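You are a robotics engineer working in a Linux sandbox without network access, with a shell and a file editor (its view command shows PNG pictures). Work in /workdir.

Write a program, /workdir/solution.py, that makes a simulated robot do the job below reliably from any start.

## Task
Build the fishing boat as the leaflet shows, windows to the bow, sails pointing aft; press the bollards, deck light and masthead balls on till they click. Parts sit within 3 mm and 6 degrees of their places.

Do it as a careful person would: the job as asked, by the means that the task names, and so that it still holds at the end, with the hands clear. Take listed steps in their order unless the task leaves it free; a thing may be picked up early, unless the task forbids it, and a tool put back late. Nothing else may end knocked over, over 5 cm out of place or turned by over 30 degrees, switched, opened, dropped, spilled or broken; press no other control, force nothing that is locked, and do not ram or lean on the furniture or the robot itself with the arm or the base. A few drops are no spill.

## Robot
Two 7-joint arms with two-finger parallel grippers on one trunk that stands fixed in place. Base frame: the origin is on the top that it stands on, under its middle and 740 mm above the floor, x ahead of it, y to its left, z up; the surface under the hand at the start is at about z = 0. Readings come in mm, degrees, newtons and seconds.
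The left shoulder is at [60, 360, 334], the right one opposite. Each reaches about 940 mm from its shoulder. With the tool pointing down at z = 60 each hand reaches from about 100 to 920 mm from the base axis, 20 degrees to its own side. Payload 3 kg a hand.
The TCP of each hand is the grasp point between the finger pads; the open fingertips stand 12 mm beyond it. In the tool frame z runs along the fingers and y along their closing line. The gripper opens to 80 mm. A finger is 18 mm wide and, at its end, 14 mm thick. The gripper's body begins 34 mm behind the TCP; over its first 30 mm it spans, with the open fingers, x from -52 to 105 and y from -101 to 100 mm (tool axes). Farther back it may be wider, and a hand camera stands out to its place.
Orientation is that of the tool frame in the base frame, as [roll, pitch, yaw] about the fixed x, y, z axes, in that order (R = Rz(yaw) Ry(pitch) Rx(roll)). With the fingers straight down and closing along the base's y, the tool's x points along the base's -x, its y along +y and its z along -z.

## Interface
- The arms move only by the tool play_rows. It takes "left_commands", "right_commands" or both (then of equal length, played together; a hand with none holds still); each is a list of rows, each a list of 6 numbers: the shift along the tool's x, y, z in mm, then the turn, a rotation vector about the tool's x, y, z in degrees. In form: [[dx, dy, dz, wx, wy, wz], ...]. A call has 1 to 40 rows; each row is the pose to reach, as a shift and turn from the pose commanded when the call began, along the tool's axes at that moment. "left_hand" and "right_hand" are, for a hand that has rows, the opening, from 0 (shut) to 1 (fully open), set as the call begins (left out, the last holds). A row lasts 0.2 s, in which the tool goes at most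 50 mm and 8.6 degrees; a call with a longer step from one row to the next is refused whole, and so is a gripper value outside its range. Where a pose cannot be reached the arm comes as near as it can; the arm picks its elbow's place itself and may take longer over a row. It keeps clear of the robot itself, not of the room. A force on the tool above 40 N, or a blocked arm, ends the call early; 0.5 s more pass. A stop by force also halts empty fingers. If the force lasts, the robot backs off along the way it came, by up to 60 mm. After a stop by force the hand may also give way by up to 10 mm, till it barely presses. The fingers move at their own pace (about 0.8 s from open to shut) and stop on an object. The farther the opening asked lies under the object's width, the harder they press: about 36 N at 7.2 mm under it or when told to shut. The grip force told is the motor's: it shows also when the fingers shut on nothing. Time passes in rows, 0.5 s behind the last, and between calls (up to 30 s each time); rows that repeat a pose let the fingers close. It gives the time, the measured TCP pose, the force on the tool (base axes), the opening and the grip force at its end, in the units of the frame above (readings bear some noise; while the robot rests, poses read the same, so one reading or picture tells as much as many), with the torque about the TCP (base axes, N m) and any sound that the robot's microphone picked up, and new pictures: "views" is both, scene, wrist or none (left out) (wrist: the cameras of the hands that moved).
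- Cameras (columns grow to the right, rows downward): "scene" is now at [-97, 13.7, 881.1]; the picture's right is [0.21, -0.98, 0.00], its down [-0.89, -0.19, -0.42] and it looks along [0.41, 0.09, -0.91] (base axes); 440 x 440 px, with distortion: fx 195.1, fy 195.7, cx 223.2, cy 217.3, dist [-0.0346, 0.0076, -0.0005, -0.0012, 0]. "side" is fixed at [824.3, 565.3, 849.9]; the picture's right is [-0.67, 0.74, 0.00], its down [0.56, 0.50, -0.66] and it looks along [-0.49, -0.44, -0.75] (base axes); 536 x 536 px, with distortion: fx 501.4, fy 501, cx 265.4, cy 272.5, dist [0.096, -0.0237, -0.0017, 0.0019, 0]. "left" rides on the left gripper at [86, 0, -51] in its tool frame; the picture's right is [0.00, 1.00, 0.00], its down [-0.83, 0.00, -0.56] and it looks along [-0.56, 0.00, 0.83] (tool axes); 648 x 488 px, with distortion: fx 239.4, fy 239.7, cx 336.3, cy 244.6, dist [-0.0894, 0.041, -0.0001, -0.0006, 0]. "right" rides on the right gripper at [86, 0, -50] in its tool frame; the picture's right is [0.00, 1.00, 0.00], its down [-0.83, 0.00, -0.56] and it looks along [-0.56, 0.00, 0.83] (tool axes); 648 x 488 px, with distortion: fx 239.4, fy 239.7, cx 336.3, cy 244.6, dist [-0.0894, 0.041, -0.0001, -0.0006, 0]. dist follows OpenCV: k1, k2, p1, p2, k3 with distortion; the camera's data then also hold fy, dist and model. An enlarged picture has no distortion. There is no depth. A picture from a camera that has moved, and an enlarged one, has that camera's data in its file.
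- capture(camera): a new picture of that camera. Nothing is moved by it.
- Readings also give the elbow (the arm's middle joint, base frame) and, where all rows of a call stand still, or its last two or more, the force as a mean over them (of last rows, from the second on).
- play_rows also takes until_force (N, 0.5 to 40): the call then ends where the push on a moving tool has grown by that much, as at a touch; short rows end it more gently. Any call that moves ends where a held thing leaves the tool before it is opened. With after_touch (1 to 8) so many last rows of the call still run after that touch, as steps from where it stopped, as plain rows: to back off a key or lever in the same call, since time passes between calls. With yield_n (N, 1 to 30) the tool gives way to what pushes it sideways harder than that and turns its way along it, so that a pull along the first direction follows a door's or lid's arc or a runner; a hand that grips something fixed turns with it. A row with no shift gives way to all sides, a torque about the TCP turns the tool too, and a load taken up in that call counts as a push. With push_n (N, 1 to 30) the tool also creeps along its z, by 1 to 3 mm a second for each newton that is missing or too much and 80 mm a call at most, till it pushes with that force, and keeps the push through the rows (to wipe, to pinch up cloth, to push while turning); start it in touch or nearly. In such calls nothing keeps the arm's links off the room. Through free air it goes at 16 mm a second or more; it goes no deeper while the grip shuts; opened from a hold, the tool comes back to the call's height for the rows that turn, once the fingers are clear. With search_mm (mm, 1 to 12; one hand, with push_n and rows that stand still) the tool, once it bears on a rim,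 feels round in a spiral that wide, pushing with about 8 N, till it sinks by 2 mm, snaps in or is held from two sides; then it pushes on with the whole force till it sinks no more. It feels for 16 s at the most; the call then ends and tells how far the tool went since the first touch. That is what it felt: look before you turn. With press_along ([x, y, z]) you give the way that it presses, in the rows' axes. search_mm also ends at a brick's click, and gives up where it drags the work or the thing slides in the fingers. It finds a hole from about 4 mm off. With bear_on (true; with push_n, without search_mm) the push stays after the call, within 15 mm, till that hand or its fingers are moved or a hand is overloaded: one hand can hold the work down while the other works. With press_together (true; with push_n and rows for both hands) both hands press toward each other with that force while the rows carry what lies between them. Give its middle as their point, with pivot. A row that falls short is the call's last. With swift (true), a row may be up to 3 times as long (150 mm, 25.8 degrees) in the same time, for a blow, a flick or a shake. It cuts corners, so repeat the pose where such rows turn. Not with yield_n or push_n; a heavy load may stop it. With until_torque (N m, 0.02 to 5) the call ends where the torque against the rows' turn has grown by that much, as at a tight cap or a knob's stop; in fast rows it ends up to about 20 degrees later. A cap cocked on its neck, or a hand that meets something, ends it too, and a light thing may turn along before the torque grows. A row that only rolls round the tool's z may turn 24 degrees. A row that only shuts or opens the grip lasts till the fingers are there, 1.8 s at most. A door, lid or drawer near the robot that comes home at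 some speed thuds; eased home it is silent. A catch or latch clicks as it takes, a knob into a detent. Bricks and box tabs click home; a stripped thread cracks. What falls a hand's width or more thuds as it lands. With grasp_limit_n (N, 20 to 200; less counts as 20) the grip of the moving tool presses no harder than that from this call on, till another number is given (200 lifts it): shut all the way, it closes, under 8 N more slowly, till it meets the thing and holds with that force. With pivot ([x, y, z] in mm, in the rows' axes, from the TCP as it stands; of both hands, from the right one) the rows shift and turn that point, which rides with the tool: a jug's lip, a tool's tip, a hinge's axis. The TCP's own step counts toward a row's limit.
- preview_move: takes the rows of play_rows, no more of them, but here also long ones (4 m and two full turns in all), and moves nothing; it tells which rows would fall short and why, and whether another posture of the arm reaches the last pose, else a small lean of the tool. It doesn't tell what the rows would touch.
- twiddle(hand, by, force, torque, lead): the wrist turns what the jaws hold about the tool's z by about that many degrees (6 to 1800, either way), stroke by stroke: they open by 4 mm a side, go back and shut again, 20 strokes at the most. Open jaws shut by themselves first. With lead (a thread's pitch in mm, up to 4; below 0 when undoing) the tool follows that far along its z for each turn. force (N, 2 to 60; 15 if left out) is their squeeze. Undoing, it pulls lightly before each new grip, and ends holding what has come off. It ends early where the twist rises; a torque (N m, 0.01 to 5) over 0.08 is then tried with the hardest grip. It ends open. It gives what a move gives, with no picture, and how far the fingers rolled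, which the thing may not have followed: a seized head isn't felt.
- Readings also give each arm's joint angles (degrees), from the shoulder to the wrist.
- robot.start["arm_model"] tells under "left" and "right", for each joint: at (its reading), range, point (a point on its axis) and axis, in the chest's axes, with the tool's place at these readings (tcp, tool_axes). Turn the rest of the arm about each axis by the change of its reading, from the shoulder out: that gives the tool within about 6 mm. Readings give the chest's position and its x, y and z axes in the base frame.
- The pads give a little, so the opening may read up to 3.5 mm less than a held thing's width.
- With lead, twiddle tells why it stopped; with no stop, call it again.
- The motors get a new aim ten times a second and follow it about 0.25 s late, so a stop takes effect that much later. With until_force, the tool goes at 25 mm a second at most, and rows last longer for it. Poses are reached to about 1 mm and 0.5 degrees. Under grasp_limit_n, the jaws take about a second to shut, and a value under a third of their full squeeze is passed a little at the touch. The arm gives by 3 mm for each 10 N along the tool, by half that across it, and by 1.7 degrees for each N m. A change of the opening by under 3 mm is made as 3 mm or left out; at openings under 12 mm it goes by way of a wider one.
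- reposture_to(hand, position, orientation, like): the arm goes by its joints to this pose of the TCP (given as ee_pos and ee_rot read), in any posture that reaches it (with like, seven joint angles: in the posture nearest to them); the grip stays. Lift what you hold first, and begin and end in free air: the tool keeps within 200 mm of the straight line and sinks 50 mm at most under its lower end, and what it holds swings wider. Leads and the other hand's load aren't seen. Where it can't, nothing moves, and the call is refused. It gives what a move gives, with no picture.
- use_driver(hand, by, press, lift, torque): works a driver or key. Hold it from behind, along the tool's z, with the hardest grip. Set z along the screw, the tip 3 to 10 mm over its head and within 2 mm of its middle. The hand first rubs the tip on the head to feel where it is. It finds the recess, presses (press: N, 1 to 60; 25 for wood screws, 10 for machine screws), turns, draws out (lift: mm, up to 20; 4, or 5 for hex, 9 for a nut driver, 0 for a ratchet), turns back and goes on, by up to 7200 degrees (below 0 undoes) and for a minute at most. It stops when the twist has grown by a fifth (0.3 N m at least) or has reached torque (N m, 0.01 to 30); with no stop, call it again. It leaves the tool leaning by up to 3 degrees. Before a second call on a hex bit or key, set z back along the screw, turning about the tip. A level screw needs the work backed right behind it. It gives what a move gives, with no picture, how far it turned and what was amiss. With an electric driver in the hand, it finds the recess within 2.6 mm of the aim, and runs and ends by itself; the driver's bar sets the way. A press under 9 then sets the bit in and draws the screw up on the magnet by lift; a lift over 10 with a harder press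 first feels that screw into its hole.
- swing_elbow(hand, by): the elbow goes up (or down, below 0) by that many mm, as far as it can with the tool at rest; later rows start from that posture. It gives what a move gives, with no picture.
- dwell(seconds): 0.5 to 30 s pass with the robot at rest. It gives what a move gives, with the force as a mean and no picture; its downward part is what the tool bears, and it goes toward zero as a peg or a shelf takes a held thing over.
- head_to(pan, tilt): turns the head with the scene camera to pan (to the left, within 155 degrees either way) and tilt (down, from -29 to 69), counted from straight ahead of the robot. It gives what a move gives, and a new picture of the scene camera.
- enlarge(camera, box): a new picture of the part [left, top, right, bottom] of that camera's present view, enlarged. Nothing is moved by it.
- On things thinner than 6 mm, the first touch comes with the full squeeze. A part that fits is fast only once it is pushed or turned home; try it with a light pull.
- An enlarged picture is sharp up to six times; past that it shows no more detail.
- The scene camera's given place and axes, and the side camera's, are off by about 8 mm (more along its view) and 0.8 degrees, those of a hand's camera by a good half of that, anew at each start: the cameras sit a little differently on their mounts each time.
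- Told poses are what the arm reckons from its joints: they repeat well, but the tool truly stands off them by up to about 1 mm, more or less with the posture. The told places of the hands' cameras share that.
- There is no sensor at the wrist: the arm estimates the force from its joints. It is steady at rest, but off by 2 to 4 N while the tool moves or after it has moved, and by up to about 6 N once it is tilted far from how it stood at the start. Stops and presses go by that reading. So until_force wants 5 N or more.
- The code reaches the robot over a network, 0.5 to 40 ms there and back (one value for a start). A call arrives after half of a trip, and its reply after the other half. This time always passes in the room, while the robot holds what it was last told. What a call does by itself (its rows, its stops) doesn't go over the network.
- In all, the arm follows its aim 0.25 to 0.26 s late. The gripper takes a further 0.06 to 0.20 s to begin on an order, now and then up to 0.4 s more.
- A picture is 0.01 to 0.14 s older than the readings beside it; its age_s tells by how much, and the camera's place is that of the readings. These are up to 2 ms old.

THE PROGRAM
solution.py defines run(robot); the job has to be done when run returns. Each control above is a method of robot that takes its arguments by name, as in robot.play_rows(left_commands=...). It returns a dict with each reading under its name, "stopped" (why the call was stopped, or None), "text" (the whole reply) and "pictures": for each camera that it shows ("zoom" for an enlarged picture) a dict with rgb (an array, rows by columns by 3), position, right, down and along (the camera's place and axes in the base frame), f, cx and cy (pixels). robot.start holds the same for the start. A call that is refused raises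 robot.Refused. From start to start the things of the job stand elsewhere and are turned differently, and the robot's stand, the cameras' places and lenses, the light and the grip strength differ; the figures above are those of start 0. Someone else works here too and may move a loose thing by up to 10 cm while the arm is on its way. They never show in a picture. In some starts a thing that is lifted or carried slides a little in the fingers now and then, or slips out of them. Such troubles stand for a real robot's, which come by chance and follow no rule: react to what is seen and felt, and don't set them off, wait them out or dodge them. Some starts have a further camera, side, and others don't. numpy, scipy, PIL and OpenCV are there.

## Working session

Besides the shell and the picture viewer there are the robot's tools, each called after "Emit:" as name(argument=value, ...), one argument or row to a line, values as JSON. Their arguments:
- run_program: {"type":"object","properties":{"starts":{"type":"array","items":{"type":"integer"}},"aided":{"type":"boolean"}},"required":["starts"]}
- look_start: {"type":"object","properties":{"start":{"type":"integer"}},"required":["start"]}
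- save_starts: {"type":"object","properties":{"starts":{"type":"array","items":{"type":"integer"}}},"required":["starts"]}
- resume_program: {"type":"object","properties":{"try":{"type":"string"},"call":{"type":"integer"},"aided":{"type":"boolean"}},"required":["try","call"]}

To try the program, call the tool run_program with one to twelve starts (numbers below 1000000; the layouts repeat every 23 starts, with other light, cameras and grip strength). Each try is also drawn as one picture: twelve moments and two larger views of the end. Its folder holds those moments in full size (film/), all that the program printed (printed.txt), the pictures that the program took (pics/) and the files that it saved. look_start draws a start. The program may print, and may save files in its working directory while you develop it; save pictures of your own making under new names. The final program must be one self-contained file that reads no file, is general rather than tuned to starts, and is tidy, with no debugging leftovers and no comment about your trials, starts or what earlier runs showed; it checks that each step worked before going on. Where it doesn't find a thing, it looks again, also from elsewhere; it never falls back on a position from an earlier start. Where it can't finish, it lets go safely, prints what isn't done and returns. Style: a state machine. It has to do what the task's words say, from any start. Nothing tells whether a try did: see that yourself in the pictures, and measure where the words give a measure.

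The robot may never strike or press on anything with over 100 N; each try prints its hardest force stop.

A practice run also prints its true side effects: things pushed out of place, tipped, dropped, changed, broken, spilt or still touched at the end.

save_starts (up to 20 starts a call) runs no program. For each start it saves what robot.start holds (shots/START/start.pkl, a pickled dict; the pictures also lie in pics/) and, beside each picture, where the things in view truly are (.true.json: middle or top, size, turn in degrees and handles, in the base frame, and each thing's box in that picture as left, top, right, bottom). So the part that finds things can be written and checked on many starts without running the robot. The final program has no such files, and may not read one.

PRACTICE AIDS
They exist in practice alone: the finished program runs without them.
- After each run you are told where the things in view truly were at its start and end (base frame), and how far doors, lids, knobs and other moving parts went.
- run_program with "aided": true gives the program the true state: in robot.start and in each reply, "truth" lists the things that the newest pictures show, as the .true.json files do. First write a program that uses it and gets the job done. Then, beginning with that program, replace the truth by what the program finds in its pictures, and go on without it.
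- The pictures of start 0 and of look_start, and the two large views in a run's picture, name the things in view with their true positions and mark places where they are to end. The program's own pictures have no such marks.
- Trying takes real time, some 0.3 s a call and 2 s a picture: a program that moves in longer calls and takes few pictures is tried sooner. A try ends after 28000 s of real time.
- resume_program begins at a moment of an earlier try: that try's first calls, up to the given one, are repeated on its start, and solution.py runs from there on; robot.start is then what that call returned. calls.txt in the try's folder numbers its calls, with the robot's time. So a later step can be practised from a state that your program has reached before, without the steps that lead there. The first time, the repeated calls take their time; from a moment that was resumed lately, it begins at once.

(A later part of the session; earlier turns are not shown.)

Emit:
run_program(
  starts=[10,12,13,14,15,16,17,18,19,20,22,3],
  aided=true,
)

```text
start 10: the program ran to its end; ended at 356 s after 304 calls; force stops 0; side effects: none; picture: runs/030_start10/film.png
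truly, at the start (base frame, mm): boat hull middle [285.0, -111.0, 68.0], turned -90.0 degrees; deckhouse middle [342.0, -579.0, 13.0], turned 71.0 degrees; wheelhouse middle [425.0, -244.0, 16.0], turned 72.0 degrees; cabin roof middle [90.0, -233.0, 8.0], turned 14.0 degrees; red side lamp middle [163.0, -12.0, 9.0], turned 150.0 degrees; green side lamp middle [338.0, 114.0, 9.0], turned -166.0 degrees; smokestack middle [375.0, -425.0, 23.0], turned -120.0 degrees; teal fish load middle [407.0, -23.0, 12.0], turned 40.0 degrees; orange fish load middle [313.0, -340.0, 12.0], turned 82.0 degrees; winch drum middle [426.0, -314.0, 11.0], turned 84.0 degrees; mast middle [389.0, 191.0, 82.0], turned -77.0 degrees; orange sail middle [313.0, 210.0, 54.0], turned -77.0 degrees; mast middle [356.0, 337.0, 82.0], turned -77.0 degrees; white sail middle [290.0, 312.0, 48.0], turned -77.0 degrees; mast collar middle [575.0, 186.0, 8.0], turned 80.0 degrees; deck light middle [247.0, -491.0, 8.0], turned -114.0 degrees
truly, at the end (base frame, mm): boat hull middle [285.0, -110.0, 68.0], turned -90.0 degrees; deckhouse middle [284.0, -42.0, 75.0], turned 90.0 degrees; wheelhouse middle [285.0, -66.0, 104.0], turned -90.0 degrees; cabin roof middle [384.0, -427.0, 8.0], turned 30.0 degrees; red side lamp middle [163.0, -12.0, 9.0], turned 150.0 degrees; green side lamp middle [338.0, 114.0, 9.0], turned -166.0 degrees; smokestack middle [285.0, -19.0, 111.0], turned -90.0 degrees; teal fish load middle [285.0, -123.0, 74.0], turned 90.0 degrees; orange fish load middle [285.0, -160.0, 74.0], turned 90.0 degrees; winch drum middle [285.0, -250.0, 73.0], turned 39.0 degrees; mast middle [389.0, 191.0, 82.0], turned -77.0 degrees; orange sail middle [313.0, 210.0, 54.0],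 turned -77.0 degrees; mast middle [356.0, 337.0, 82.0], turned -77.0 degrees; white sail middle [290.0, 312.0, 48.0], turned -77.0 degrees; mast collar middle [575.0, 186.0, 8.0], turned 80.0 degrees; deck light middle [247.0, -491.0, 8.0], turned -114.0 degrees
left 11 real 614 | 13 [299] carry: no way to put the part down; [299] carry: no way to put the part down; [299] carry: no way to put the part down; [299] carry: no way to put the part down

start 12: the program ran to its end; ended at 884 s after 727 calls; force stops 0; side effects: none; picture: runs/030_start12/film.png
truly, at the start (base frame, mm): boat hull middle [295.0, 3.0, 68.0], turned -88.0 degrees; deckhouse middle [48.0, -111.0, 13.0], turned 36.0 degrees; wheelhouse middle [335.0, -375.0, 16.0], turned 155.0 degrees; cabin roof middle [175.0, -126.0, 8.0], turned 85.0 degrees; red side lamp middle [95.0, 75.0, 9.0], turned -39.0 degrees; green side lamp middle [167.0, 157.0, 9.0], turned -86.0 degrees; smokestack middle [463.0, -114.0, 23.0], turned -26.0 degrees; teal fish load middle [173.0, -277.0, 12.0], turned -47.0 degrees; orange fish load middle [361.0, -279.0, 12.0], turned -16.0 degrees; winch drum middle [412.0, -342.0, 11.0], turned 153.0 degrees; mast middle [461.0, 268.0, 82.0], turned -114.0 degrees; orange sail middle [411.0, 330.0, 54.0], turned -114.0 degrees; mast middle [522.0, 405.0, 82.0], turned -114.0 degrees; white sail middle [453.0, 425.0, 48.0], turned -114.0 degrees; mast collar middle [277.0, 297.0, 8.0], turned -173.0 degrees; deck light middle [216.0, -397.0, 8.0], turned -89.0 degrees
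truly, at the end (base frame, mm): boat hull middle [295.0, 3.0, 68.0], turned -88.0 degrees; deckhouse middle [293.0, 70.0, 75.0], turned 92.0 degrees; wheelhouse middle [294.0, 47.0, 104.0], turned -88.0 degrees; cabin roof middle [294.0, 47.0, 128.0], turned 92.0 degrees; red side lamp middle [314.0, 48.0, 137.0], turned -51.0 degrees; green side lamp middle [274.0, 47.0, 137.0], turned 141.0 degrees; smokestack middle [292.0, 94.0, 111.0], turned -10.0 degrees; teal fish load middle [296.0, -9.0, 74.0], turned 92.0 degrees; orange fish load middle [297.0, -46.0, 74.0], turned -89.0 degrees; winch drum middle [300.0, -136.0, 73.0], turned 110.0 degrees; mast middle [299.0, -96.0, 132.0], turned -88.0 degrees; orange sail middle [297.0, -60.0, 143.0], turned -87.0 degrees; mast middle [290.0, 141.0, 132.0], turned 178.0 degrees; white sail middle [291.0, 165.0, 134.0], turned -90.0 degrees; mast collar middle [299.0, -97.0, 94.0], turned -170.0 degrees; deck light middle [294.0, 47.0, 139.0], turned -13.0 degrees
left 0 real 1536 | 4 [347] take: the grip missed the part; [358] take: the grip missed the part; [514] take: a part slipped out of the left hand; [579] take: a part slipped out of the right hand

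start 13: the program ran to its end; ended at 691 s after 488 calls; force stops 0; side effects: none; picture: runs/030_start13/film.png
truly, at the start (base frame, mm): boat hull middle [285.0, -10.0, 68.0], turned -90.0 degrees; deckhouse middle [273.0, -457.0, 13.0], turned -104.0 degrees; wheelhouse middle [388.0, -214.0, 16.0], turned -150.0 degrees; cabin roof middle [399.0, -114.0, 8.0], turned 87.0 degrees; red side lamp middle [114.0, -28.0, 9.0], turned 122.0 degrees; green side lamp middle [221.0, 343.0, 9.0], turned 119.0 degrees; smokestack middle [423.0, -290.0, 23.0], turned 166.0 degrees; teal fish load middle [235.0, -312.0, 12.0], turned -103.0 degrees; orange fish load middle [492.0, -184.0, 12.0], turned 180.0 degrees; winch drum middle [58.0, -113.0, 11.0], turned -57.0 degrees; mast middle [456.0, 275.0, 82.0], turned -101.0 degrees; orange sail middle [395.0, 324.0, 54.0], turned -101.0 degrees; mast middle [485.0, 422.0, 82.0], turned -101.0 degrees; white sail middle [414.0, 425.0, 48.0], turned -101.0 degrees; mast collar middle [166.0, 128.0, 8.0], turned -72.0 degrees; deck light middle [126.0, -98.0, 8.0], turned 5.0 degrees
truly, at the end (base frame, mm): boat hull middle [285.0, -10.0, 68.0], turned -90.0 degrees; deckhouse middle [285.0, 58.0, 75.0], turned 90.0 degrees; wheelhouse middle [285.0, 34.0, 104.0], turned -90.0 degrees; cabin roof middle [479.0, -192.0, 8.0], turned 91.0 degrees; red side lamp middle [114.0, -28.0, 9.0], turned 122.0 degrees; green side lamp middle [221.0, 343.0, 9.0], turned 119.0 degrees; smokestack middle [285.0, 81.0, 111.0], turned -150.0 degrees; teal fish load middle [285.0, -22.0, 74.0], turned 90.0 degrees; orange fish load middle [286.0, -59.0, 74.0], turned -90.0 degrees; winch drum middle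 [285.0, -150.0, 73.0], turned -104.0 degrees; mast middle [285.0, -112.0, 132.0], turned -76.0 degrees; orange sail middle [395.0, 324.0, 54.0], turned -101.0 degrees; mast middle [285.0, 126.0, 132.0], turned 164.0 degrees; white sail middle [415.0, 425.0, 48.0], turned -101.0 degrees; mast collar middle [459.0, 139.0, 9.0], turned -121.0 degrees; deck light middle [126.0, -98.0, 8.0], turned 5.0 degrees
left 9 real 1112 | 7 [335] take: a part slipped out of the left hand; [374] plan: no way to bring the cabin roof to its place; [388] take: a part slipped out of the right hand; [427] carry: a part slipped out of the right hand

start 14: the program ran to its end; ended at 939 s after 749 calls; force stops 1, the hardest at 68 N; side effects: none; picture: runs/030_start14/film.png
truly, at the start (base frame, mm): boat hull middle [278.0, 78.0, 68.0], turned 91.0 degrees; deckhouse middle [142.0, -100.0, 13.0], turned 151.0 degrees; wheelhouse middle [143.0, -235.0, 16.0], turned 135.0 degrees; cabin roof middle [108.0, 106.0, 8.0], turned 20.0 degrees; red side lamp middle [385.0, 103.0, 9.0], turned -5.0 degrees; green side lamp middle [472.0, 308.0, 9.0], turned -137.0 degrees; smokestack middle [385.0, -42.0, 23.0], turned 3.0 degrees; teal fish load middle [299.0, -388.0, 12.0], turned 144.0 degrees; orange fish load middle [354.0, -160.0, 12.0], turned -59.0 degrees; winch drum middle [470.0, -132.0, 11.0], turned -129.0 degrees; mast middle [363.0, 346.0, 82.0], turned -68.0 degrees; orange sail middle [285.0, 353.0, 54.0], turned -68.0 degrees; mast middle [307.0, 485.0, 82.0], turned -68.0 degrees; white sail middle [246.0, 449.0, 48.0], turned -68.0 degrees; mast collar middle [117.0, 225.0, 8.0], turned -17.0 degrees; deck light middle [401.0, 28.0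, 8.0], turned 89.0 degrees
truly, at the end (base frame, mm): boat hull middle [278.0, 78.0, 68.0], turned 91.0 degrees; deckhouse middle [279.0, 11.0, 75.0], turned -89.0 degrees; wheelhouse middle [279.0, 34.0, 104.0], turned 91.0 degrees; cabin roof middle [279.0, 34.0, 128.0], turned -89.0 degrees; red side lamp middle [259.0, 33.0, 137.0], turned -3.0 degrees; smokestack middle [280.0, -13.0, 111.0], turned 2.0 degrees; teal fish load middle [278.0, 90.0, 74.0], turned -89.0 degrees; orange fish load middle [278.0, 128.0, 74.0], turned 91.0 degrees; winch drum middle [276.0, 217.0, 73.0], turned -59.0 degrees; mast middle [460.0, -174.0, 5.0], turned -180.0 degrees; orange sail middle [285.0, 353.0, 54.0], turned -68.0 degrees; mast middle [307.0, 485.0, 82.0], turned -68.0 degrees; white sail middle [246.0, 449.0, 48.0], turned -68.0 degrees; mast collar middle [117.0, 225.0, 8.0], turned -17.0 degrees; deck light middle [279.0, 34.0, 139.0], turned -43.0 degrees; bollard middle [255.0, -88.0, 71.0], turned -64.0 degrees
left 7 real 1292 | 15 [591] carry: a part slipped out of the right hand; [597] approach: the right arm stopped on its way: stopped (right hand): the force on the tool passed its limit; [629] take: a part slipped out of the right hand; [697] take: the grip missed the part

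start 15: the program ran to its end; ended at 1529 s after 1293 calls; force stops 0; side effects: none; picture: runs/030_start15/film.png
truly, at the start (base frame, mm): boat hull middle [268.0, 93.0, 68.0], turned -96.0 degrees; deckhouse middle [209.0, -266.0, 13.0], turned 116.0 degrees; wheelhouse middle [225.0, -166.0, 16.0], turned -6.0 degrees; cabin roof middle [315.0, -393.0, 8.0], turned 175.0 degrees; red side lamp middle [378.0, 45.0, 9.0], turned -175.0 degrees; green side lamp middle [263.0, 454.0, 9.0], turned 68.0 degrees; smokestack middle [72.0, -52.0, 23.0], turned -66.0 degrees; teal fish load middle [475.0, -65.0, 12.0], turned -49.0 degrees; orange fish load middle [410.0, -222.0, 12.0], turned -121.0 degrees; winch drum middle [445.0, 78.0, 11.0], turned 164.0 degrees; mast middle [481.0, 364.0, 82.0], turned -106.0 degrees; orange sail middle [423.0, 417.0, 54.0], turned -106.0 degrees; mast middle [521.0, 508.0, 82.0], turned -106.0 degrees; white sail middle [451.0, 517.0, 48.0], turned -106.0 degrees; mast collar middle [152.0, 146.0, 8.0], turned 5.0 degrees; deck light middle [63.0, -109.0, 8.0], turned 172.0 degrees
truly, at the end (base frame, mm): boat hull middle [268.0, 93.0, 68.0], turned -97.0 degrees; deckhouse middle [276.0, 160.0, 75.0], turned -96.0 degrees; wheelhouse middle [273.0, 137.0, 104.0], turned -97.0 degrees; cabin roof middle [274.0, 137.0, 128.0], turned -96.0 degrees; red side lamp middle [294.0, 135.0, 137.0], turned -151.0 degrees; green side lamp middle [254.0, 139.0, 137.0], turned 47.0 degrees; smokestack middle [279.0, 184.0, 111.0], turned -42.0 degrees; teal fish load middle [267.0, 82.0, 74.0], turned -97.0 degrees; orange fish load middle [263.0, 44.0, 74.0], turned -96.0 degrees; winch drum middle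 [252.0, -46.0, 73.0], turned 56.0 degrees; mast middle [258.0, -8.0, 132.0], turned -110.0 degrees; orange sail middle [381.0, 182.0, 21.0], turned 85.0 degrees; mast middle [284.0, 229.0, 132.0], turned -157.0 degrees; white sail middle [451.0, 517.0, 48.0], turned -106.0 degrees; mast collar middle [258.0, -8.0, 94.0], turned -23.0 degrees; deck light middle [273.0, 137.0, 139.0], turned 0.0 degrees
left 4 real 2228 | 11 [931] search: no free way for the left arm; [955] search: a part is nowhere to be seen; [1119] search: a part is nowhere to be seen; [1291] search: a part is nowhere to be seen

start 16: the program ran to its end; ended at 1094 s after 1009 calls; force stops 0; side effects: none; picture: runs/030_start16/film.png
truly, at the start (base frame, mm): boat hull middle [285.0, -10.0, 68.0], turned -90.0 degrees; deckhouse middle [162.0, -125.0, 13.0], turned 55.0 degrees; wheelhouse middle [251.0, -278.0, 16.0], turned 153.0 degrees; cabin roof middle [417.0, -86.0, 8.0], turned 146.0 degrees; red side lamp middle [428.0, 150.0, 9.0], turned -115.0 degrees; green side lamp middle [577.0, 330.0, 9.0], turned 85.0 degrees; smokestack middle [296.0, -417.0, 23.0], turned -30.0 degrees; teal fish load middle [426.0, 46.0, 12.0], turned 162.0 degrees; orange fish load middle [393.0, -356.0, 12.0], turned -139.0 degrees; winch drum middle [507.0, -44.0, 11.0], turned -124.0 degrees; mast middle [348.0, 286.0, 82.0], turned -113.0 degrees; orange sail middle [298.0, 346.0, 54.0], turned -113.0 degrees; mast middle [407.0, 424.0, 82.0], turned -113.0 degrees; white sail middle [338.0, 442.0, 48.0], turned -113.0 degrees; mast collar middle [145.0, 10.0, 8.0], turned -126.0 degrees; deck light middle [185.0, -471.0, 8.0], turned 38.0 degrees
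truly, at the end (base frame, mm): boat hull middle [285.0, -9.0, 68.0], turned -90.0 degrees; deckhouse middle [284.0, 58.0, 75.0], turned -90.0 degrees; wheelhouse middle [284.0, 35.0, 104.0], turned -90.0 degrees; cabin roof middle [285.0, 35.0, 128.0], turned 88.0 degrees; red side lamp middle [306.0, 34.0, 137.0], turned -86.0 degrees; smokestack middle [284.0, 82.0, 111.0], turned -118.0 degrees; teal fish load middle [285.0, -21.0, 74.0], turned 90.0 degrees; orange fish load middle [285.0, -58.0, 74.0], turned -90.0 degrees; winch drum middle [285.0, -149.0, 73.0], turned 163.0 degrees; mast middle [285.0, -108.0, 132.0], turned 178.0 degrees; orange sail middle [284.0, -73.0, 143.0], turned -89.0 degrees; mast middle [285.0, 127.0, 132.0], turned -165.0 degrees; white sail middle [420.0, 594.0, 4.0], turned -11.0 degrees; mast collar middle [285.0, -110.0, 94.0], turned -38.0 degrees; deck light middle [285.0, 35.0, 139.0], turned 19.0 degrees; bollard middle [259.0, 156.0, 71.0], turned -115.0 degrees
left 3 real 1685 | 7 [663] take: the grip missed the part; [706] take: the grip missed the part; [860] search: a part is nowhere to be seen; [1007] search: a part is nowhere to be seen

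start 17: the program ran to its end; ended at 784 s after 573 calls; force stops 0; side effects: none; picture: runs/030_start17/film.png
truly, at the start (base frame, mm): boat hull middle [234.0, 77.0, 68.0], turned -87.0 degrees; deckhouse middle [256.0, -187.0, 13.0], turned 27.0 degrees; wheelhouse middle [355.0, -150.0, 16.0], turned 59.0 degrees; cabin roof middle [268.0, -446.0, 8.0], turned -150.0 degrees; red side lamp middle [348.0, 67.0, 9.0], turned -176.0 degrees; green side lamp middle [139.0, -4.0, 9.0], turned -133.0 degrees; smokestack middle [437.0, -340.0, 23.0], turned 142.0 degrees; teal fish load middle [73.0, -149.0, 12.0], turned -7.0 degrees; orange fish load middle [277.0, -345.0, 12.0], turned 110.0 degrees; winch drum middle [110.0, -92.0, 11.0], turned 39.0 degrees; mast middle [273.0, 314.0, 82.0], turned -105.0 degrees; orange sail middle [214.0, 366.0, 54.0], turned -105.0 degrees; mast middle [311.0, 459.0, 82.0], turned -105.0 degrees; white sail middle [240.0, 467.0, 48.0], turned -105.0 degrees; mast collar middle [400.0, 447.0, 8.0], turned -39.0 degrees; deck light middle [432.0, -218.0, 8.0], turned 39.0 degrees
truly, at the end (base frame, mm): boat hull middle [234.0, 77.0, 68.0], turned -87.0 degrees; deckhouse middle [256.0, -187.0, 13.0], turned 27.0 degrees; wheelhouse middle [355.0, -150.0, 16.0], turned 59.0 degrees; cabin roof middle [268.0, -446.0, 8.0], turned -150.0 degrees; red side lamp middle [348.0, 67.0, 9.0], turned -176.0 degrees; green side lamp middle [139.0, -4.0, 9.0], turned -133.0 degrees; smokestack middle [437.0, -340.0, 23.0], turned 142.0 degrees; teal fish load middle [73.0, -149.0, 12.0], turned -7.0 degrees; orange fish load middle [277.0, -345.0, 12.0], turned 110.0 degrees; winch drum middle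 [242.0, -62.0, 73.0], turned 72.0 degrees; mast middle [273.0, 314.0, 82.0], turned -105.0 degrees; orange sail middle [214.0, 366.0, 54.0], turned -105.0 degrees; mast middle [311.0, 459.0, 82.0], turned -105.0 degrees; white sail middle [240.0, 467.0, 48.0], turned -105.0 degrees; mast collar middle [400.0, 447.0, 8.0], turned -39.0 degrees; deck light middle [432.0, -218.0, 8.0], turned 39.0 degrees
left 17 real 1132 | 4 [246] search: a part is nowhere to be seen; [351] search: a part is nowhere to be seen; [459] search: a part is nowhere to be seen; [571] search: a part is nowhere to be seen

start 18: the program ran to its end; ended at 1287 s after 724 calls; force stops 0; side effects: none; picture: runs/030_start18/film.png
truly, at the start (base frame, mm): boat hull middle [195.0, 75.0, 68.0], turned 62.0 degrees; deckhouse middle [479.0, -138.0, 13.0], turned 93.0 degrees; wheelhouse middle [439.0, -321.0, 16.0], turned 87.0 degrees; cabin roof middle [444.0, -417.0, 8.0], turned 73.0 degrees; red side lamp middle [366.0, 126.0, 9.0], turned 80.0 degrees; green side lamp middle [391.0, 237.0, 9.0], turned -151.0 degrees; smokestack middle [151.0, -152.0, 23.0], turned -17.0 degrees; teal fish load middle [97.0, -201.0, 12.0], turned -13.0 degrees; orange fish load middle [229.0, -230.0, 12.0], turned 102.0 degrees; winch drum middle [632.0, -158.0, 11.0], turned 164.0 degrees; mast middle [339.0, 328.0, 82.0], turned -80.0 degrees; orange sail middle [264.0, 351.0, 54.0], turned -80.0 degrees; mast middle [314.0, 476.0, 82.0], turned -80.0 degrees; white sail middle [247.0, 454.0, 48.0], turned -80.0 degrees; mast collar middle [528.0, 348.0, 8.0], turned -134.0 degrees; deck light middle [303.0, -499.0, 8.0], turned -166.0 degrees
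truly, at the end (base frame, mm): boat hull middle [196.0, 74.0, 68.0], turned 62.0 degrees; deckhouse middle [165.0, 14.0, 75.0], turned -118.0 degrees; wheelhouse middle [176.0, 35.0, 104.0], turned 62.0 degrees; cabin roof middle [175.0, 35.0, 128.0], turned -118.0 degrees; red side lamp middle [158.0, 44.0, 137.0], turned 68.0 degrees; green side lamp middle [194.0, 25.0, 137.0], turned -149.0 degrees; smokestack middle [154.0, -6.0, 111.0], turned -13.0 degrees; teal fish load middle [200.0, 84.0, 74.0], turned 62.0 degrees; orange fish load middle [220.0, 118.0, 74.0], turned -119.0 degrees; winch drum middle [261.0, 197.0, 73.0], turned -89.0 degrees; mast middle [243.0, 163.0, 132.0], turned -89.0 degrees; orange sail middle [226.0, 131.0, 144.0], turned 62.0 degrees; mast middle [132.0, -46.0, 132.0], turned -99.0 degrees; white sail middle [247.0, 454.0, 48.0], turned -80.0 degrees; mast collar middle [243.0, 164.0, 94.0], turned 48.0 degrees; deck light middle [176.0, 36.0, 140.0], turned -30.0 degrees
left 2 real 2070 | 6 [722] plan: no way to bring the white sail to its place; [722] plan: no way to bring the white sail to its place; [722] plan: no way to bring the white sail to its place; [722] plan: no way to bring the white sail to its place

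start 19: the program ran to its end; ended at 1079 s after 934 calls; force stops 0; side effects: none; picture: runs/030_start19/film.png
truly, at the start (base frame, mm): boat hull middle [285.0, -11.0, 68.0], turned -90.0 degrees; deckhouse middle [143.0, 10.0, 13.0], turned 59.0 degrees; wheelhouse middle [218.0, -324.0, 16.0], turned -24.0 degrees; cabin roof middle [341.0, -454.0, 8.0], turned -81.0 degrees; red side lamp middle [305.0, 451.0, 9.0], turned 92.0 degrees; green side lamp middle [571.0, 376.0, 9.0], turned 127.0 degrees; smokestack middle [460.0, -133.0, 23.0], turned -24.0 degrees; teal fish load middle [524.0, -416.0, 12.0], turned 36.0 degrees; orange fish load middle [379.0, -271.0, 12.0], turned -17.0 degrees; winch drum middle [389.0, -338.0, 11.0], turned 111.0 degrees; mast middle [485.0, 270.0, 82.0], turned -81.0 degrees; orange sail middle [410.0, 295.0, 54.0], turned -81.0 degrees; mast middle [462.0, 418.0, 82.0], turned -81.0 degrees; white sail middle [394.0, 398.0, 48.0], turned -81.0 degrees; deck light middle [278.0, -235.0, 8.0], turned 64.0 degrees; bollard middle [387.0, -80.0, 9.0], turned -175.0 degrees
truly, at the end (base frame, mm): boat hull middle [285.0, -11.0, 68.0], turned -90.0 degrees; deckhouse middle [286.0, 57.0, 75.0], turned -90.0 degrees; wheelhouse middle [285.0, 33.0, 104.0], turned -90.0 degrees; cabin roof middle [285.0, 33.0, 128.0], turned 90.0 degrees; red side lamp middle [305.0, 33.0, 137.0], turned 93.0 degrees; green side lamp middle [264.0, 33.0, 137.0], turned 97.0 degrees; smokestack middle [286.0, 81.0, 111.0], turned 20.0 degrees; teal fish load middle [286.0, -23.0, 74.0], turned 90.0 degrees; orange fish load middle [285.0, -59.0, 74.0], turned -89.0 degrees; winch drum middle [285.0, -150.0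, 73.0], turned 81.0 degrees; mast middle [285.0, -110.0, 132.0], turned -90.0 degrees; orange sail middle [285.0, -74.0, 143.0], turned -90.0 degrees; mast middle [285.0, 127.0, 132.0], turned -109.0 degrees; white sail middle [287.0, 151.0, 133.0], turned -93.0 degrees; mast collar middle [285.0, -111.0, 94.0], turned 150.0 degrees; deck light middle [285.0, 33.0, 139.0], turned 15.0 degrees
left 0 real 1799 | 3 [436] take: a part slipped out of the left hand; [579] take: a part slipped out of the right hand; [762] search: a part is nowhere to be seen

start 20: the program ran to its end; ended at 827 s after 680 calls; force stops 1, the hardest at 60 N; side effects: none; picture: runs/030_start20/film.png
truly, at the start (base frame, mm): boat hull middle [256.0, -40.0, 68.0], turned -95.0 degrees; deckhouse middle [136.0, -500.0, 13.0], turned -59.0 degrees; wheelhouse middle [244.0, -491.0, 16.0], turned 20.0 degrees; cabin roof middle [513.0, -248.0, 8.0], turned -16.0 degrees; red side lamp middle [375.0, 143.0, 9.0], turned 167.0 degrees; green side lamp middle [584.0, 345.0, 9.0], turned -1.0 degrees; smokestack middle [239.0, -286.0, 23.0], turned -13.0 degrees; teal fish load middle [407.0, 33.0, 12.0], turned -107.0 degrees; orange fish load middle [417.0, -123.0, 12.0], turned -85.0 degrees; winch drum middle [578.0, -301.0, 11.0], turned 3.0 degrees; mast middle [368.0, 242.0, 82.0], turned -102.0 degrees; orange sail middle [307.0, 291.0, 54.0], turned -102.0 degrees; mast middle [398.0, 389.0, 82.0], turned -102.0 degrees; white sail middle [328.0, 393.0, 48.0], turned -102.0 degrees; mast collar middle [454.0, 196.0, 8.0], turned 92.0 degrees; deck light middle [535.0, -361.0, 8.0], turned -172.0 degrees
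truly, at the end (base frame, mm): boat hull middle [256.0, -40.0, 68.0], turned -95.0 degrees; deckhouse middle [262.0, 27.0, 75.0], turned 85.0 degrees; wheelhouse middle [261.0, 4.0, 104.0], turned -95.0 degrees; cabin roof middle [260.0, 4.0, 128.0], turned 85.0 degrees; red side lamp middle [281.0, 2.0, 137.0], turned 176.0 degrees; green side lamp middle [240.0, 6.0, 137.0], turned -126.0 degrees; smokestack middle [264.0, 50.0, 111.0], turned 72.0 degrees; teal fish load middle [255.0, -51.0, 74.0], turned -95.0 degrees; orange fish load middle [252.0, -88.0, 74.0], turned -95.0 degrees; winch drum middle [244.0, -179.0, 73.0], turned -32.0 degrees; mast middle [247.0, -139.0, 132.0], turned -155.0 degrees; orange sail middle [250.0, -103.0, 143.0], turned -95.0 degrees; mast middle [269.0, 97.0, 132.0], turned -168.0 degrees; white sail middle [271.0, 121.0, 134.0], turned -95.0 degrees; mast collar middle [247.0, -140.0, 94.0], turned 42.0 degrees; deck light middle [260.0, 4.0, 139.0], turned -8.0 degrees
left 0 real 1419 | 1 [575] take: a part slipped out of the right hand

start 22: the program ran to its end; ended at 1096 s after 892 calls; force stops 0; side effects: none; picture: runs/030_start22/film.png
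truly, at the start (base frame, mm): boat hull middle [170.0, -77.0, 68.0], turned -74.0 degrees; deckhouse middle [252.0, -377.0, 13.0], turned 10.0 degrees; wheelhouse middle [102.0, -562.0, 16.0], turned -66.0 degrees; cabin roof middle [422.0, -417.0, 8.0], turned -26.0 degrees; red side lamp middle [307.0, -107.0, 9.0], turned 53.0 degrees; green side lamp middle [379.0, 32.0, 9.0], turned 27.0 degrees; smokestack middle [314.0, -500.0, 23.0], turned -139.0 degrees; teal fish load middle [461.0, -294.0, 12.0], turned -94.0 degrees; orange fish load middle [531.0, -365.0, 12.0], turned 147.0 degrees; winch drum middle [367.0, -12.0, 11.0], turned 152.0 degrees; mast middle [456.0, 174.0, 82.0], turned -94.0 degrees; orange sail middle [389.0, 214.0, 54.0], turned -94.0 degrees; mast middle [466.0, 323.0, 82.0], turned -94.0 degrees; white sail middle [396.0, 318.0, 48.0], turned -94.0 degrees; deck light middle [235.0, -533.0, 8.0], turned 133.0 degrees; bollard middle [396.0, -116.0, 9.0], turned -80.0 degrees
truly, at the end (base frame, mm): boat hull middle [170.0, -77.0, 68.0], turned -74.0 degrees; deckhouse middle [151.0, -12.0, 75.0], turned -74.0 degrees; wheelhouse middle [158.0, -34.0, 104.0], turned -74.0 degrees; cabin roof middle [158.0, -34.0, 128.0], turned 107.0 degrees; red side lamp middle [178.0, -28.0, 137.0], turned 86.0 degrees; green side lamp middle [138.0, -41.0, 137.0], turned 103.0 degrees; smokestack middle [145.0, 10.0, 111.0], turned -78.0 degrees; teal fish load middle [174.0, -88.0, 74.0], turned -74.0 degrees; orange fish load middle [184.0, -125.0, 74.0], turned -75.0 degrees; winch drum middle [209.0, -211.0, 73.0], turned 123.0 degrees; mast middle [197.0, -173.0, 132.0], turned -82.0 degrees; orange sail middle [187.0, -139.0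, 144.0], turned -74.0 degrees; mast middle [132.0, 56.0, 132.0], turned -120.0 degrees; white sail middle [125.0, 79.0, 134.0], turned -74.0 degrees; mast collar middle [198.0, -174.0, 94.0], turned 69.0 degrees; deck light middle [158.0, -34.0, 139.0], turned 16.0 degrees
left 1 real 1748 | 8 [888] plan: no way to bring the fore masthead ball to its place; [888] plan: no way to bring the fore masthead ball to its place; [888] plan: no way to bring the fore masthead ball to its place; [888] plan: no way to bring the fore masthead ball to its place

start 3: the program ran to its end; ended at 761 s after 606 calls; force stops 0; side effects: none; picture: runs/030_start3/film.png
truly, at the start (base frame, mm): boat hull middle [288.0, 55.0, 68.0], turned -90.0 degrees; deckhouse middle [217.0, -316.0, 13.0], turned 109.0 degrees; wheelhouse middle [456.0, -49.0, 16.0], turned 26.0 degrees; cabin roof middle [95.0, -175.0, 8.0], turned -119.0 degrees; red side lamp middle [429.0, 352.0, 9.0], turned 16.0 degrees; green side lamp middle [176.0, 403.0, 9.0], turned -78.0 degrees; smokestack middle [450.0, -247.0, 23.0], turned 58.0 degrees; teal fish load middle [429.0, -143.0, 12.0], turned -3.0 degrees; orange fish load middle [408.0, 70.0, 12.0], turned 96.0 degrees; winch drum middle [278.0, -207.0, 11.0], turned -127.0 degrees; mast middle [363.0, 430.0, 82.0], turned -66.0 degrees; orange sail middle [284.0, 434.0, 54.0], turned -66.0 degrees; mast middle [301.0, 567.0, 82.0], turned -66.0 degrees; white sail middle [242.0, 528.0, 48.0], turned -66.0 degrees; mast collar middle [491.0, 255.0, 8.0], turned -74.0 degrees; deck light middle [81.0, 43.0, 8.0], turned -80.0 degrees
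truly, at the end (base frame, mm): boat hull middle [288.0, 55.0, 68.0], turned -90.0 degrees; deckhouse middle [288.0, 122.0, 75.0], turned -90.0 degrees; wheelhouse middle [287.0, 98.0, 104.0], turned -89.0 degrees; cabin roof middle [288.0, 99.0, 128.0], turned 92.0 degrees; red side lamp middle [308.0, 99.0, 137.0], turned -58.0 degrees; green side lamp middle [176.0, 403.0, 9.0], turned -78.0 degrees; smokestack middle [287.0, 146.0, 111.0], turned 121.0 degrees; teal fish load middle [288.0, 42.0, 74.0], turned 91.0 degrees; orange fish load middle [289.0, 5.0, 74.0], turned 90.0 degrees; winch drum middle [288.0, -85.0, 73.0], turned 171.0 degrees; mast middle [427.0, 189.0, 5.0], turned 28.0 degrees; orange sail middle [285.0, 434.0, 54.0], turned -66.0 degrees; mast middle [301.0, 567.0, 82.0], turned -66.0 degrees; white sail middle [242.0, 528.0, 48.0], turned -66.0 degrees; mast collar middle [491.0, 255.0, 8.0], turned -74.0 degrees; deck light middle [287.0, 99.0, 139.0], turned -169.0 degrees
left 8 real 1244 | 2 [452] plan: no way to bring the green side lamp to its place; [466] carry: a part slipped out of the left hand
```

```bash
cd /workdir && for s in 10 13 17; do echo "#### $s"; grep -E "BLOCKED|DROP" runs/030_start$s/log.txt | cut -c1-150 | uniq -c | head -12; done; cat dev/seg.sh; cat dev/ev.py; cat dev/p2.py
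```

```text
#### 10
      1 [0] DROPS {'fore mast': ['carry', 1], 'white sail': ['carry', 1]}
      1 [255] BLOCKED a part slipped out of the left hand
     12 [299] BLOCKED no way to put the part down
#### 13
      1 [0] DROPS {'aft mast': ['lift', 47.228891186125495], 'orange sail': ['carry', 2]}
      1 [293] BLOCKED a part slipped out of the right hand
      1 [296] BLOCKED no way to bring the cabin roof to its place
      1 [319] BLOCKED no way to bring the cabin roof to its place
      1 [333] FORCED DROP aft mast (483.54 421.20 60.04 | yaw 18.5 lean 0.3)
      1 [335] BLOCKED a part slipped out of the left hand
      1 [374] BLOCKED no way to bring the cabin roof to its place
      1 [388] BLOCKED a part slipped out of the right hand
      1 [427] BLOCKED a part slipped out of the right hand
#### 17
      1 [0] DROPS {'aft mast': ['lift', 44.02596836751798], 'orange sail': ['carry', 2]}
      1 [246] BLOCKED a part is nowhere to be seen
      1 [351] BLOCKED a part is nowhere to be seen
      1 [459] BLOCKED a part is nowhere to be seen
      1 [571] BLOCKED a part is nowhere to be seen
#!/bin/bash
# seg.sh RUN_START from to : compact log lines between two call numbers
d=$(ls -d /workdir/runs/$(printf %03d ${1%_*})_start${1#*_}); python3 - "$d/log.txt" $2 $3 "$4" <<'PY'
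import sys,re
f,a,b,pat=sys.argv[1],int(sys.argv[2]),int(sys.argv[3]),sys.argv[4]
for l in open(f):
    m=re.match(r'\s*\[(\d+)\]',l)
    if m and a<=int(m[1])<=b and not re.search('examine|ringed|find:|track:|settle',l) and (not pat or re.search(pat,l)):
        l=re.sub(r'-?0\.0\b(?!\d)','0',l); l=re.sub(r'\s+',' ',l).replace('until_force','uf').replace('-0. ','0 ').replace(' 0. ',' 0 '); l=re.sub(r' \d+\.\ds ?$','',l)
        print(l.strip()[:175])
PY
# offline access to the looks of a run: looks(RUN) -> events; stage(e) -> (builder, hand, view) as at that look
import sys,io; A=sys.argv[1:]; sys.argv=['x']; exec(open('/workdir/dev/replay.py').read().split("if __name__")[0])
LOG=io.StringIO()
class R: n=0
REC=R
calls_of=functools.cache(calls_of)
def runs(*specs): return [f'{int(d.split("/")[-1][:3])}_{d.split("start")[-1]}' for s in specs for d in sorted(glob.glob(f'/workdir/runs/{int(s.split("_")[0]):03d}_start{(s+"_*").split("_")[1]}'))]
@functools.cache
def looks(run):
    f=open(rundir(run)+'/events.pkl','rb'); out=[]
    while True:
        try: out.append(dict(pickle.load(f),run=run))
        except EOFError: return out
def at(run,call): return next(e for e in looks(run) if e['call']==call)
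@functools.cache
def builder(run):
    F=Fake(run); F.by={c[0]:c for c in F.c}; b=Builder(F); b.fake=F; return b
class One:
    Refused=Exception
    def __init__(s,r): s.r=r
    def __getattr__(s,n): return lambda **k:s.r
def stage(e):
    b=builder(e['run']); W=b.world; by=restore(W,e); b.by=by
    for h in b.hands.values():
        d=e['hands'][h.name]; h.correction,h.mount,h.green=(np.array(d[k]) for k in('correction','mount','green'))
        h.load=by.get(d['load']); h.grip=None if d['grip'] is None else np.array(d['grip']); W.postures[h.arm]=np.array(d['q']); W.openings[h.arm]=e['open'][h.name]
    b.todo=[s for s in STEPS if s.name not in e['done']]; b.scout.tumbled={s.kind for s in STEPS if s.name in e['tumbled']}
    h=next(h for h in b.hands.values() if h.name==e['by']); r=with_pics(e['run'],e['call'],b.fake.by[e['call']][3])
    h.robot=One(r); h.pose=np.eye(4)
    v=_look(h,*(() if h.name in r['pictures'] else (np.array([0.,0,200]),50))).balance(e['green']); v.call=e['call']
    return b,h,v
def truth_at(run,call):
    c=[c for c in calls_of(run) if c[0]<=call and isinstance(c[3],dict) and c[3].get('truth')]; return c[-1][3]['truth']
def crop(v,shape,poses,S=300,label='',grow=.62):
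    px=v.project(carry(poses[0],shape.corners)); c=(px.min(0)+px.max(0))/2; r=np.ptp(px,axis=0).max()*grow; sc=min(S/2/r,6)
    im=draw(v,[(shape,p) for p in poses],sc)
    im=cv2.getRectSubPix(im,(S,S),tuple((c*sc).tolist())); cv2.putText(im,label,(3,14),0,.45,(255,255,0),1); return im
def sheet(ims,cols,path='/workdir/v/a.png'):
    ims=list(ims)
    while len(ims)%cols: ims.append(0*ims[0])
    cv2.imwrite(path,np.vstack([np.hstack(ims[i:i+cols]) for i in range(0,len(ims),cols)]))
import sys; A=sys.argv[1:]; sys.argv=['x']; exec(open('/workdir/dev/replay.py').read().split("if __name__")[0])
import io
LOG=io.StringIO()
class R: n=0
REC=R
def load(n):
    d=json.loads(open(rundir(n)+'/snaps.jsonl').readline())
    b=Builder(Fake(n)); restore(b.world,d); W=b.world
    if int(n.split('_')[0])<13: W.table[:,1]=W.table[:,1]
    for h in b.hands.values(): W.postures[h.arm]=np.array(d['hands'][h.name]['q']); W.openings[h.arm]=80
    b.scout.bare[:]=True
    return b
def routes(b,T):
    W=b.world; part=T.part
    h=b.hands[T.pick.arm]; o=W.other(h.arm)
    r0=find_route(W,o,T.idle,b.hands[o].spheres()); W.postures[o]=T.idle
    W.openings[h.arm]=T.hold['opening']
    r1=find_route(W,h.arm,T.pick.posture,h.spheres())
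    W.postures[h.arm]=T.pick.posture; h.load=part; h.grip=T.hold['grip']; part.parent=None; h.stand(shifted(T.pick.pose,APPROACH*UP)); W.openings[h.arm]=T.hold['width']
    r2=find_route(W,h.arm,T.place.posture,h.spheres(),[part]); h.load=None
    W.postures[h.arm]=T.place.posture
    return ' '.join('NOROUTE' if x is None else str(len(x)) for x in (r0,r1,r2))
def offline(n,only=None):
    b=load(n); W=b.world; tries=0; t00=time.time()
    if only: b.cramped={}
    while b.todo:
        t0=time.time(); T=None
        if not only or only in b.step.name:
            T=b.next_transfer()
            dt=time.time()-t0; t0=time.time()
            msg=routes(b,T)+' %.1fs'%(time.time()-t0) if T else ''
            if VERB or not T or T.targets.aside or 'NOR' in msg or T.cost>19 or dt>25: _print(n,b.step.name[:14].ljust(14),tr(T) if VERB else tr(T).split(' q ')[0],'%.1fs'%dt,msg,flush=True)
        if T and T.targets.aside and tries<6: T.part.put(T.targets.poses[T.place.index]); b.cramped.pop(T.part,None); tries+=1; continue
        s=b.step
        if T is None and (not only or only in s.name) and s not in b.put_off: b.put_off.add(s); continue
        tries=0; W.parts[s].put(W.hull.pose@frame(s.seat),W.hull); b.todo.remove(s); b.put_off=set()
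    _print(n,'total %.0fs'%(time.time()-t00),flush=True)
VERB=0
if __name__=='__main__':
    only=None
    for a in A:
        if a=='v': VERB=1
        elif a[0].isalpha(): only=a
        else: offline(a,only)
```

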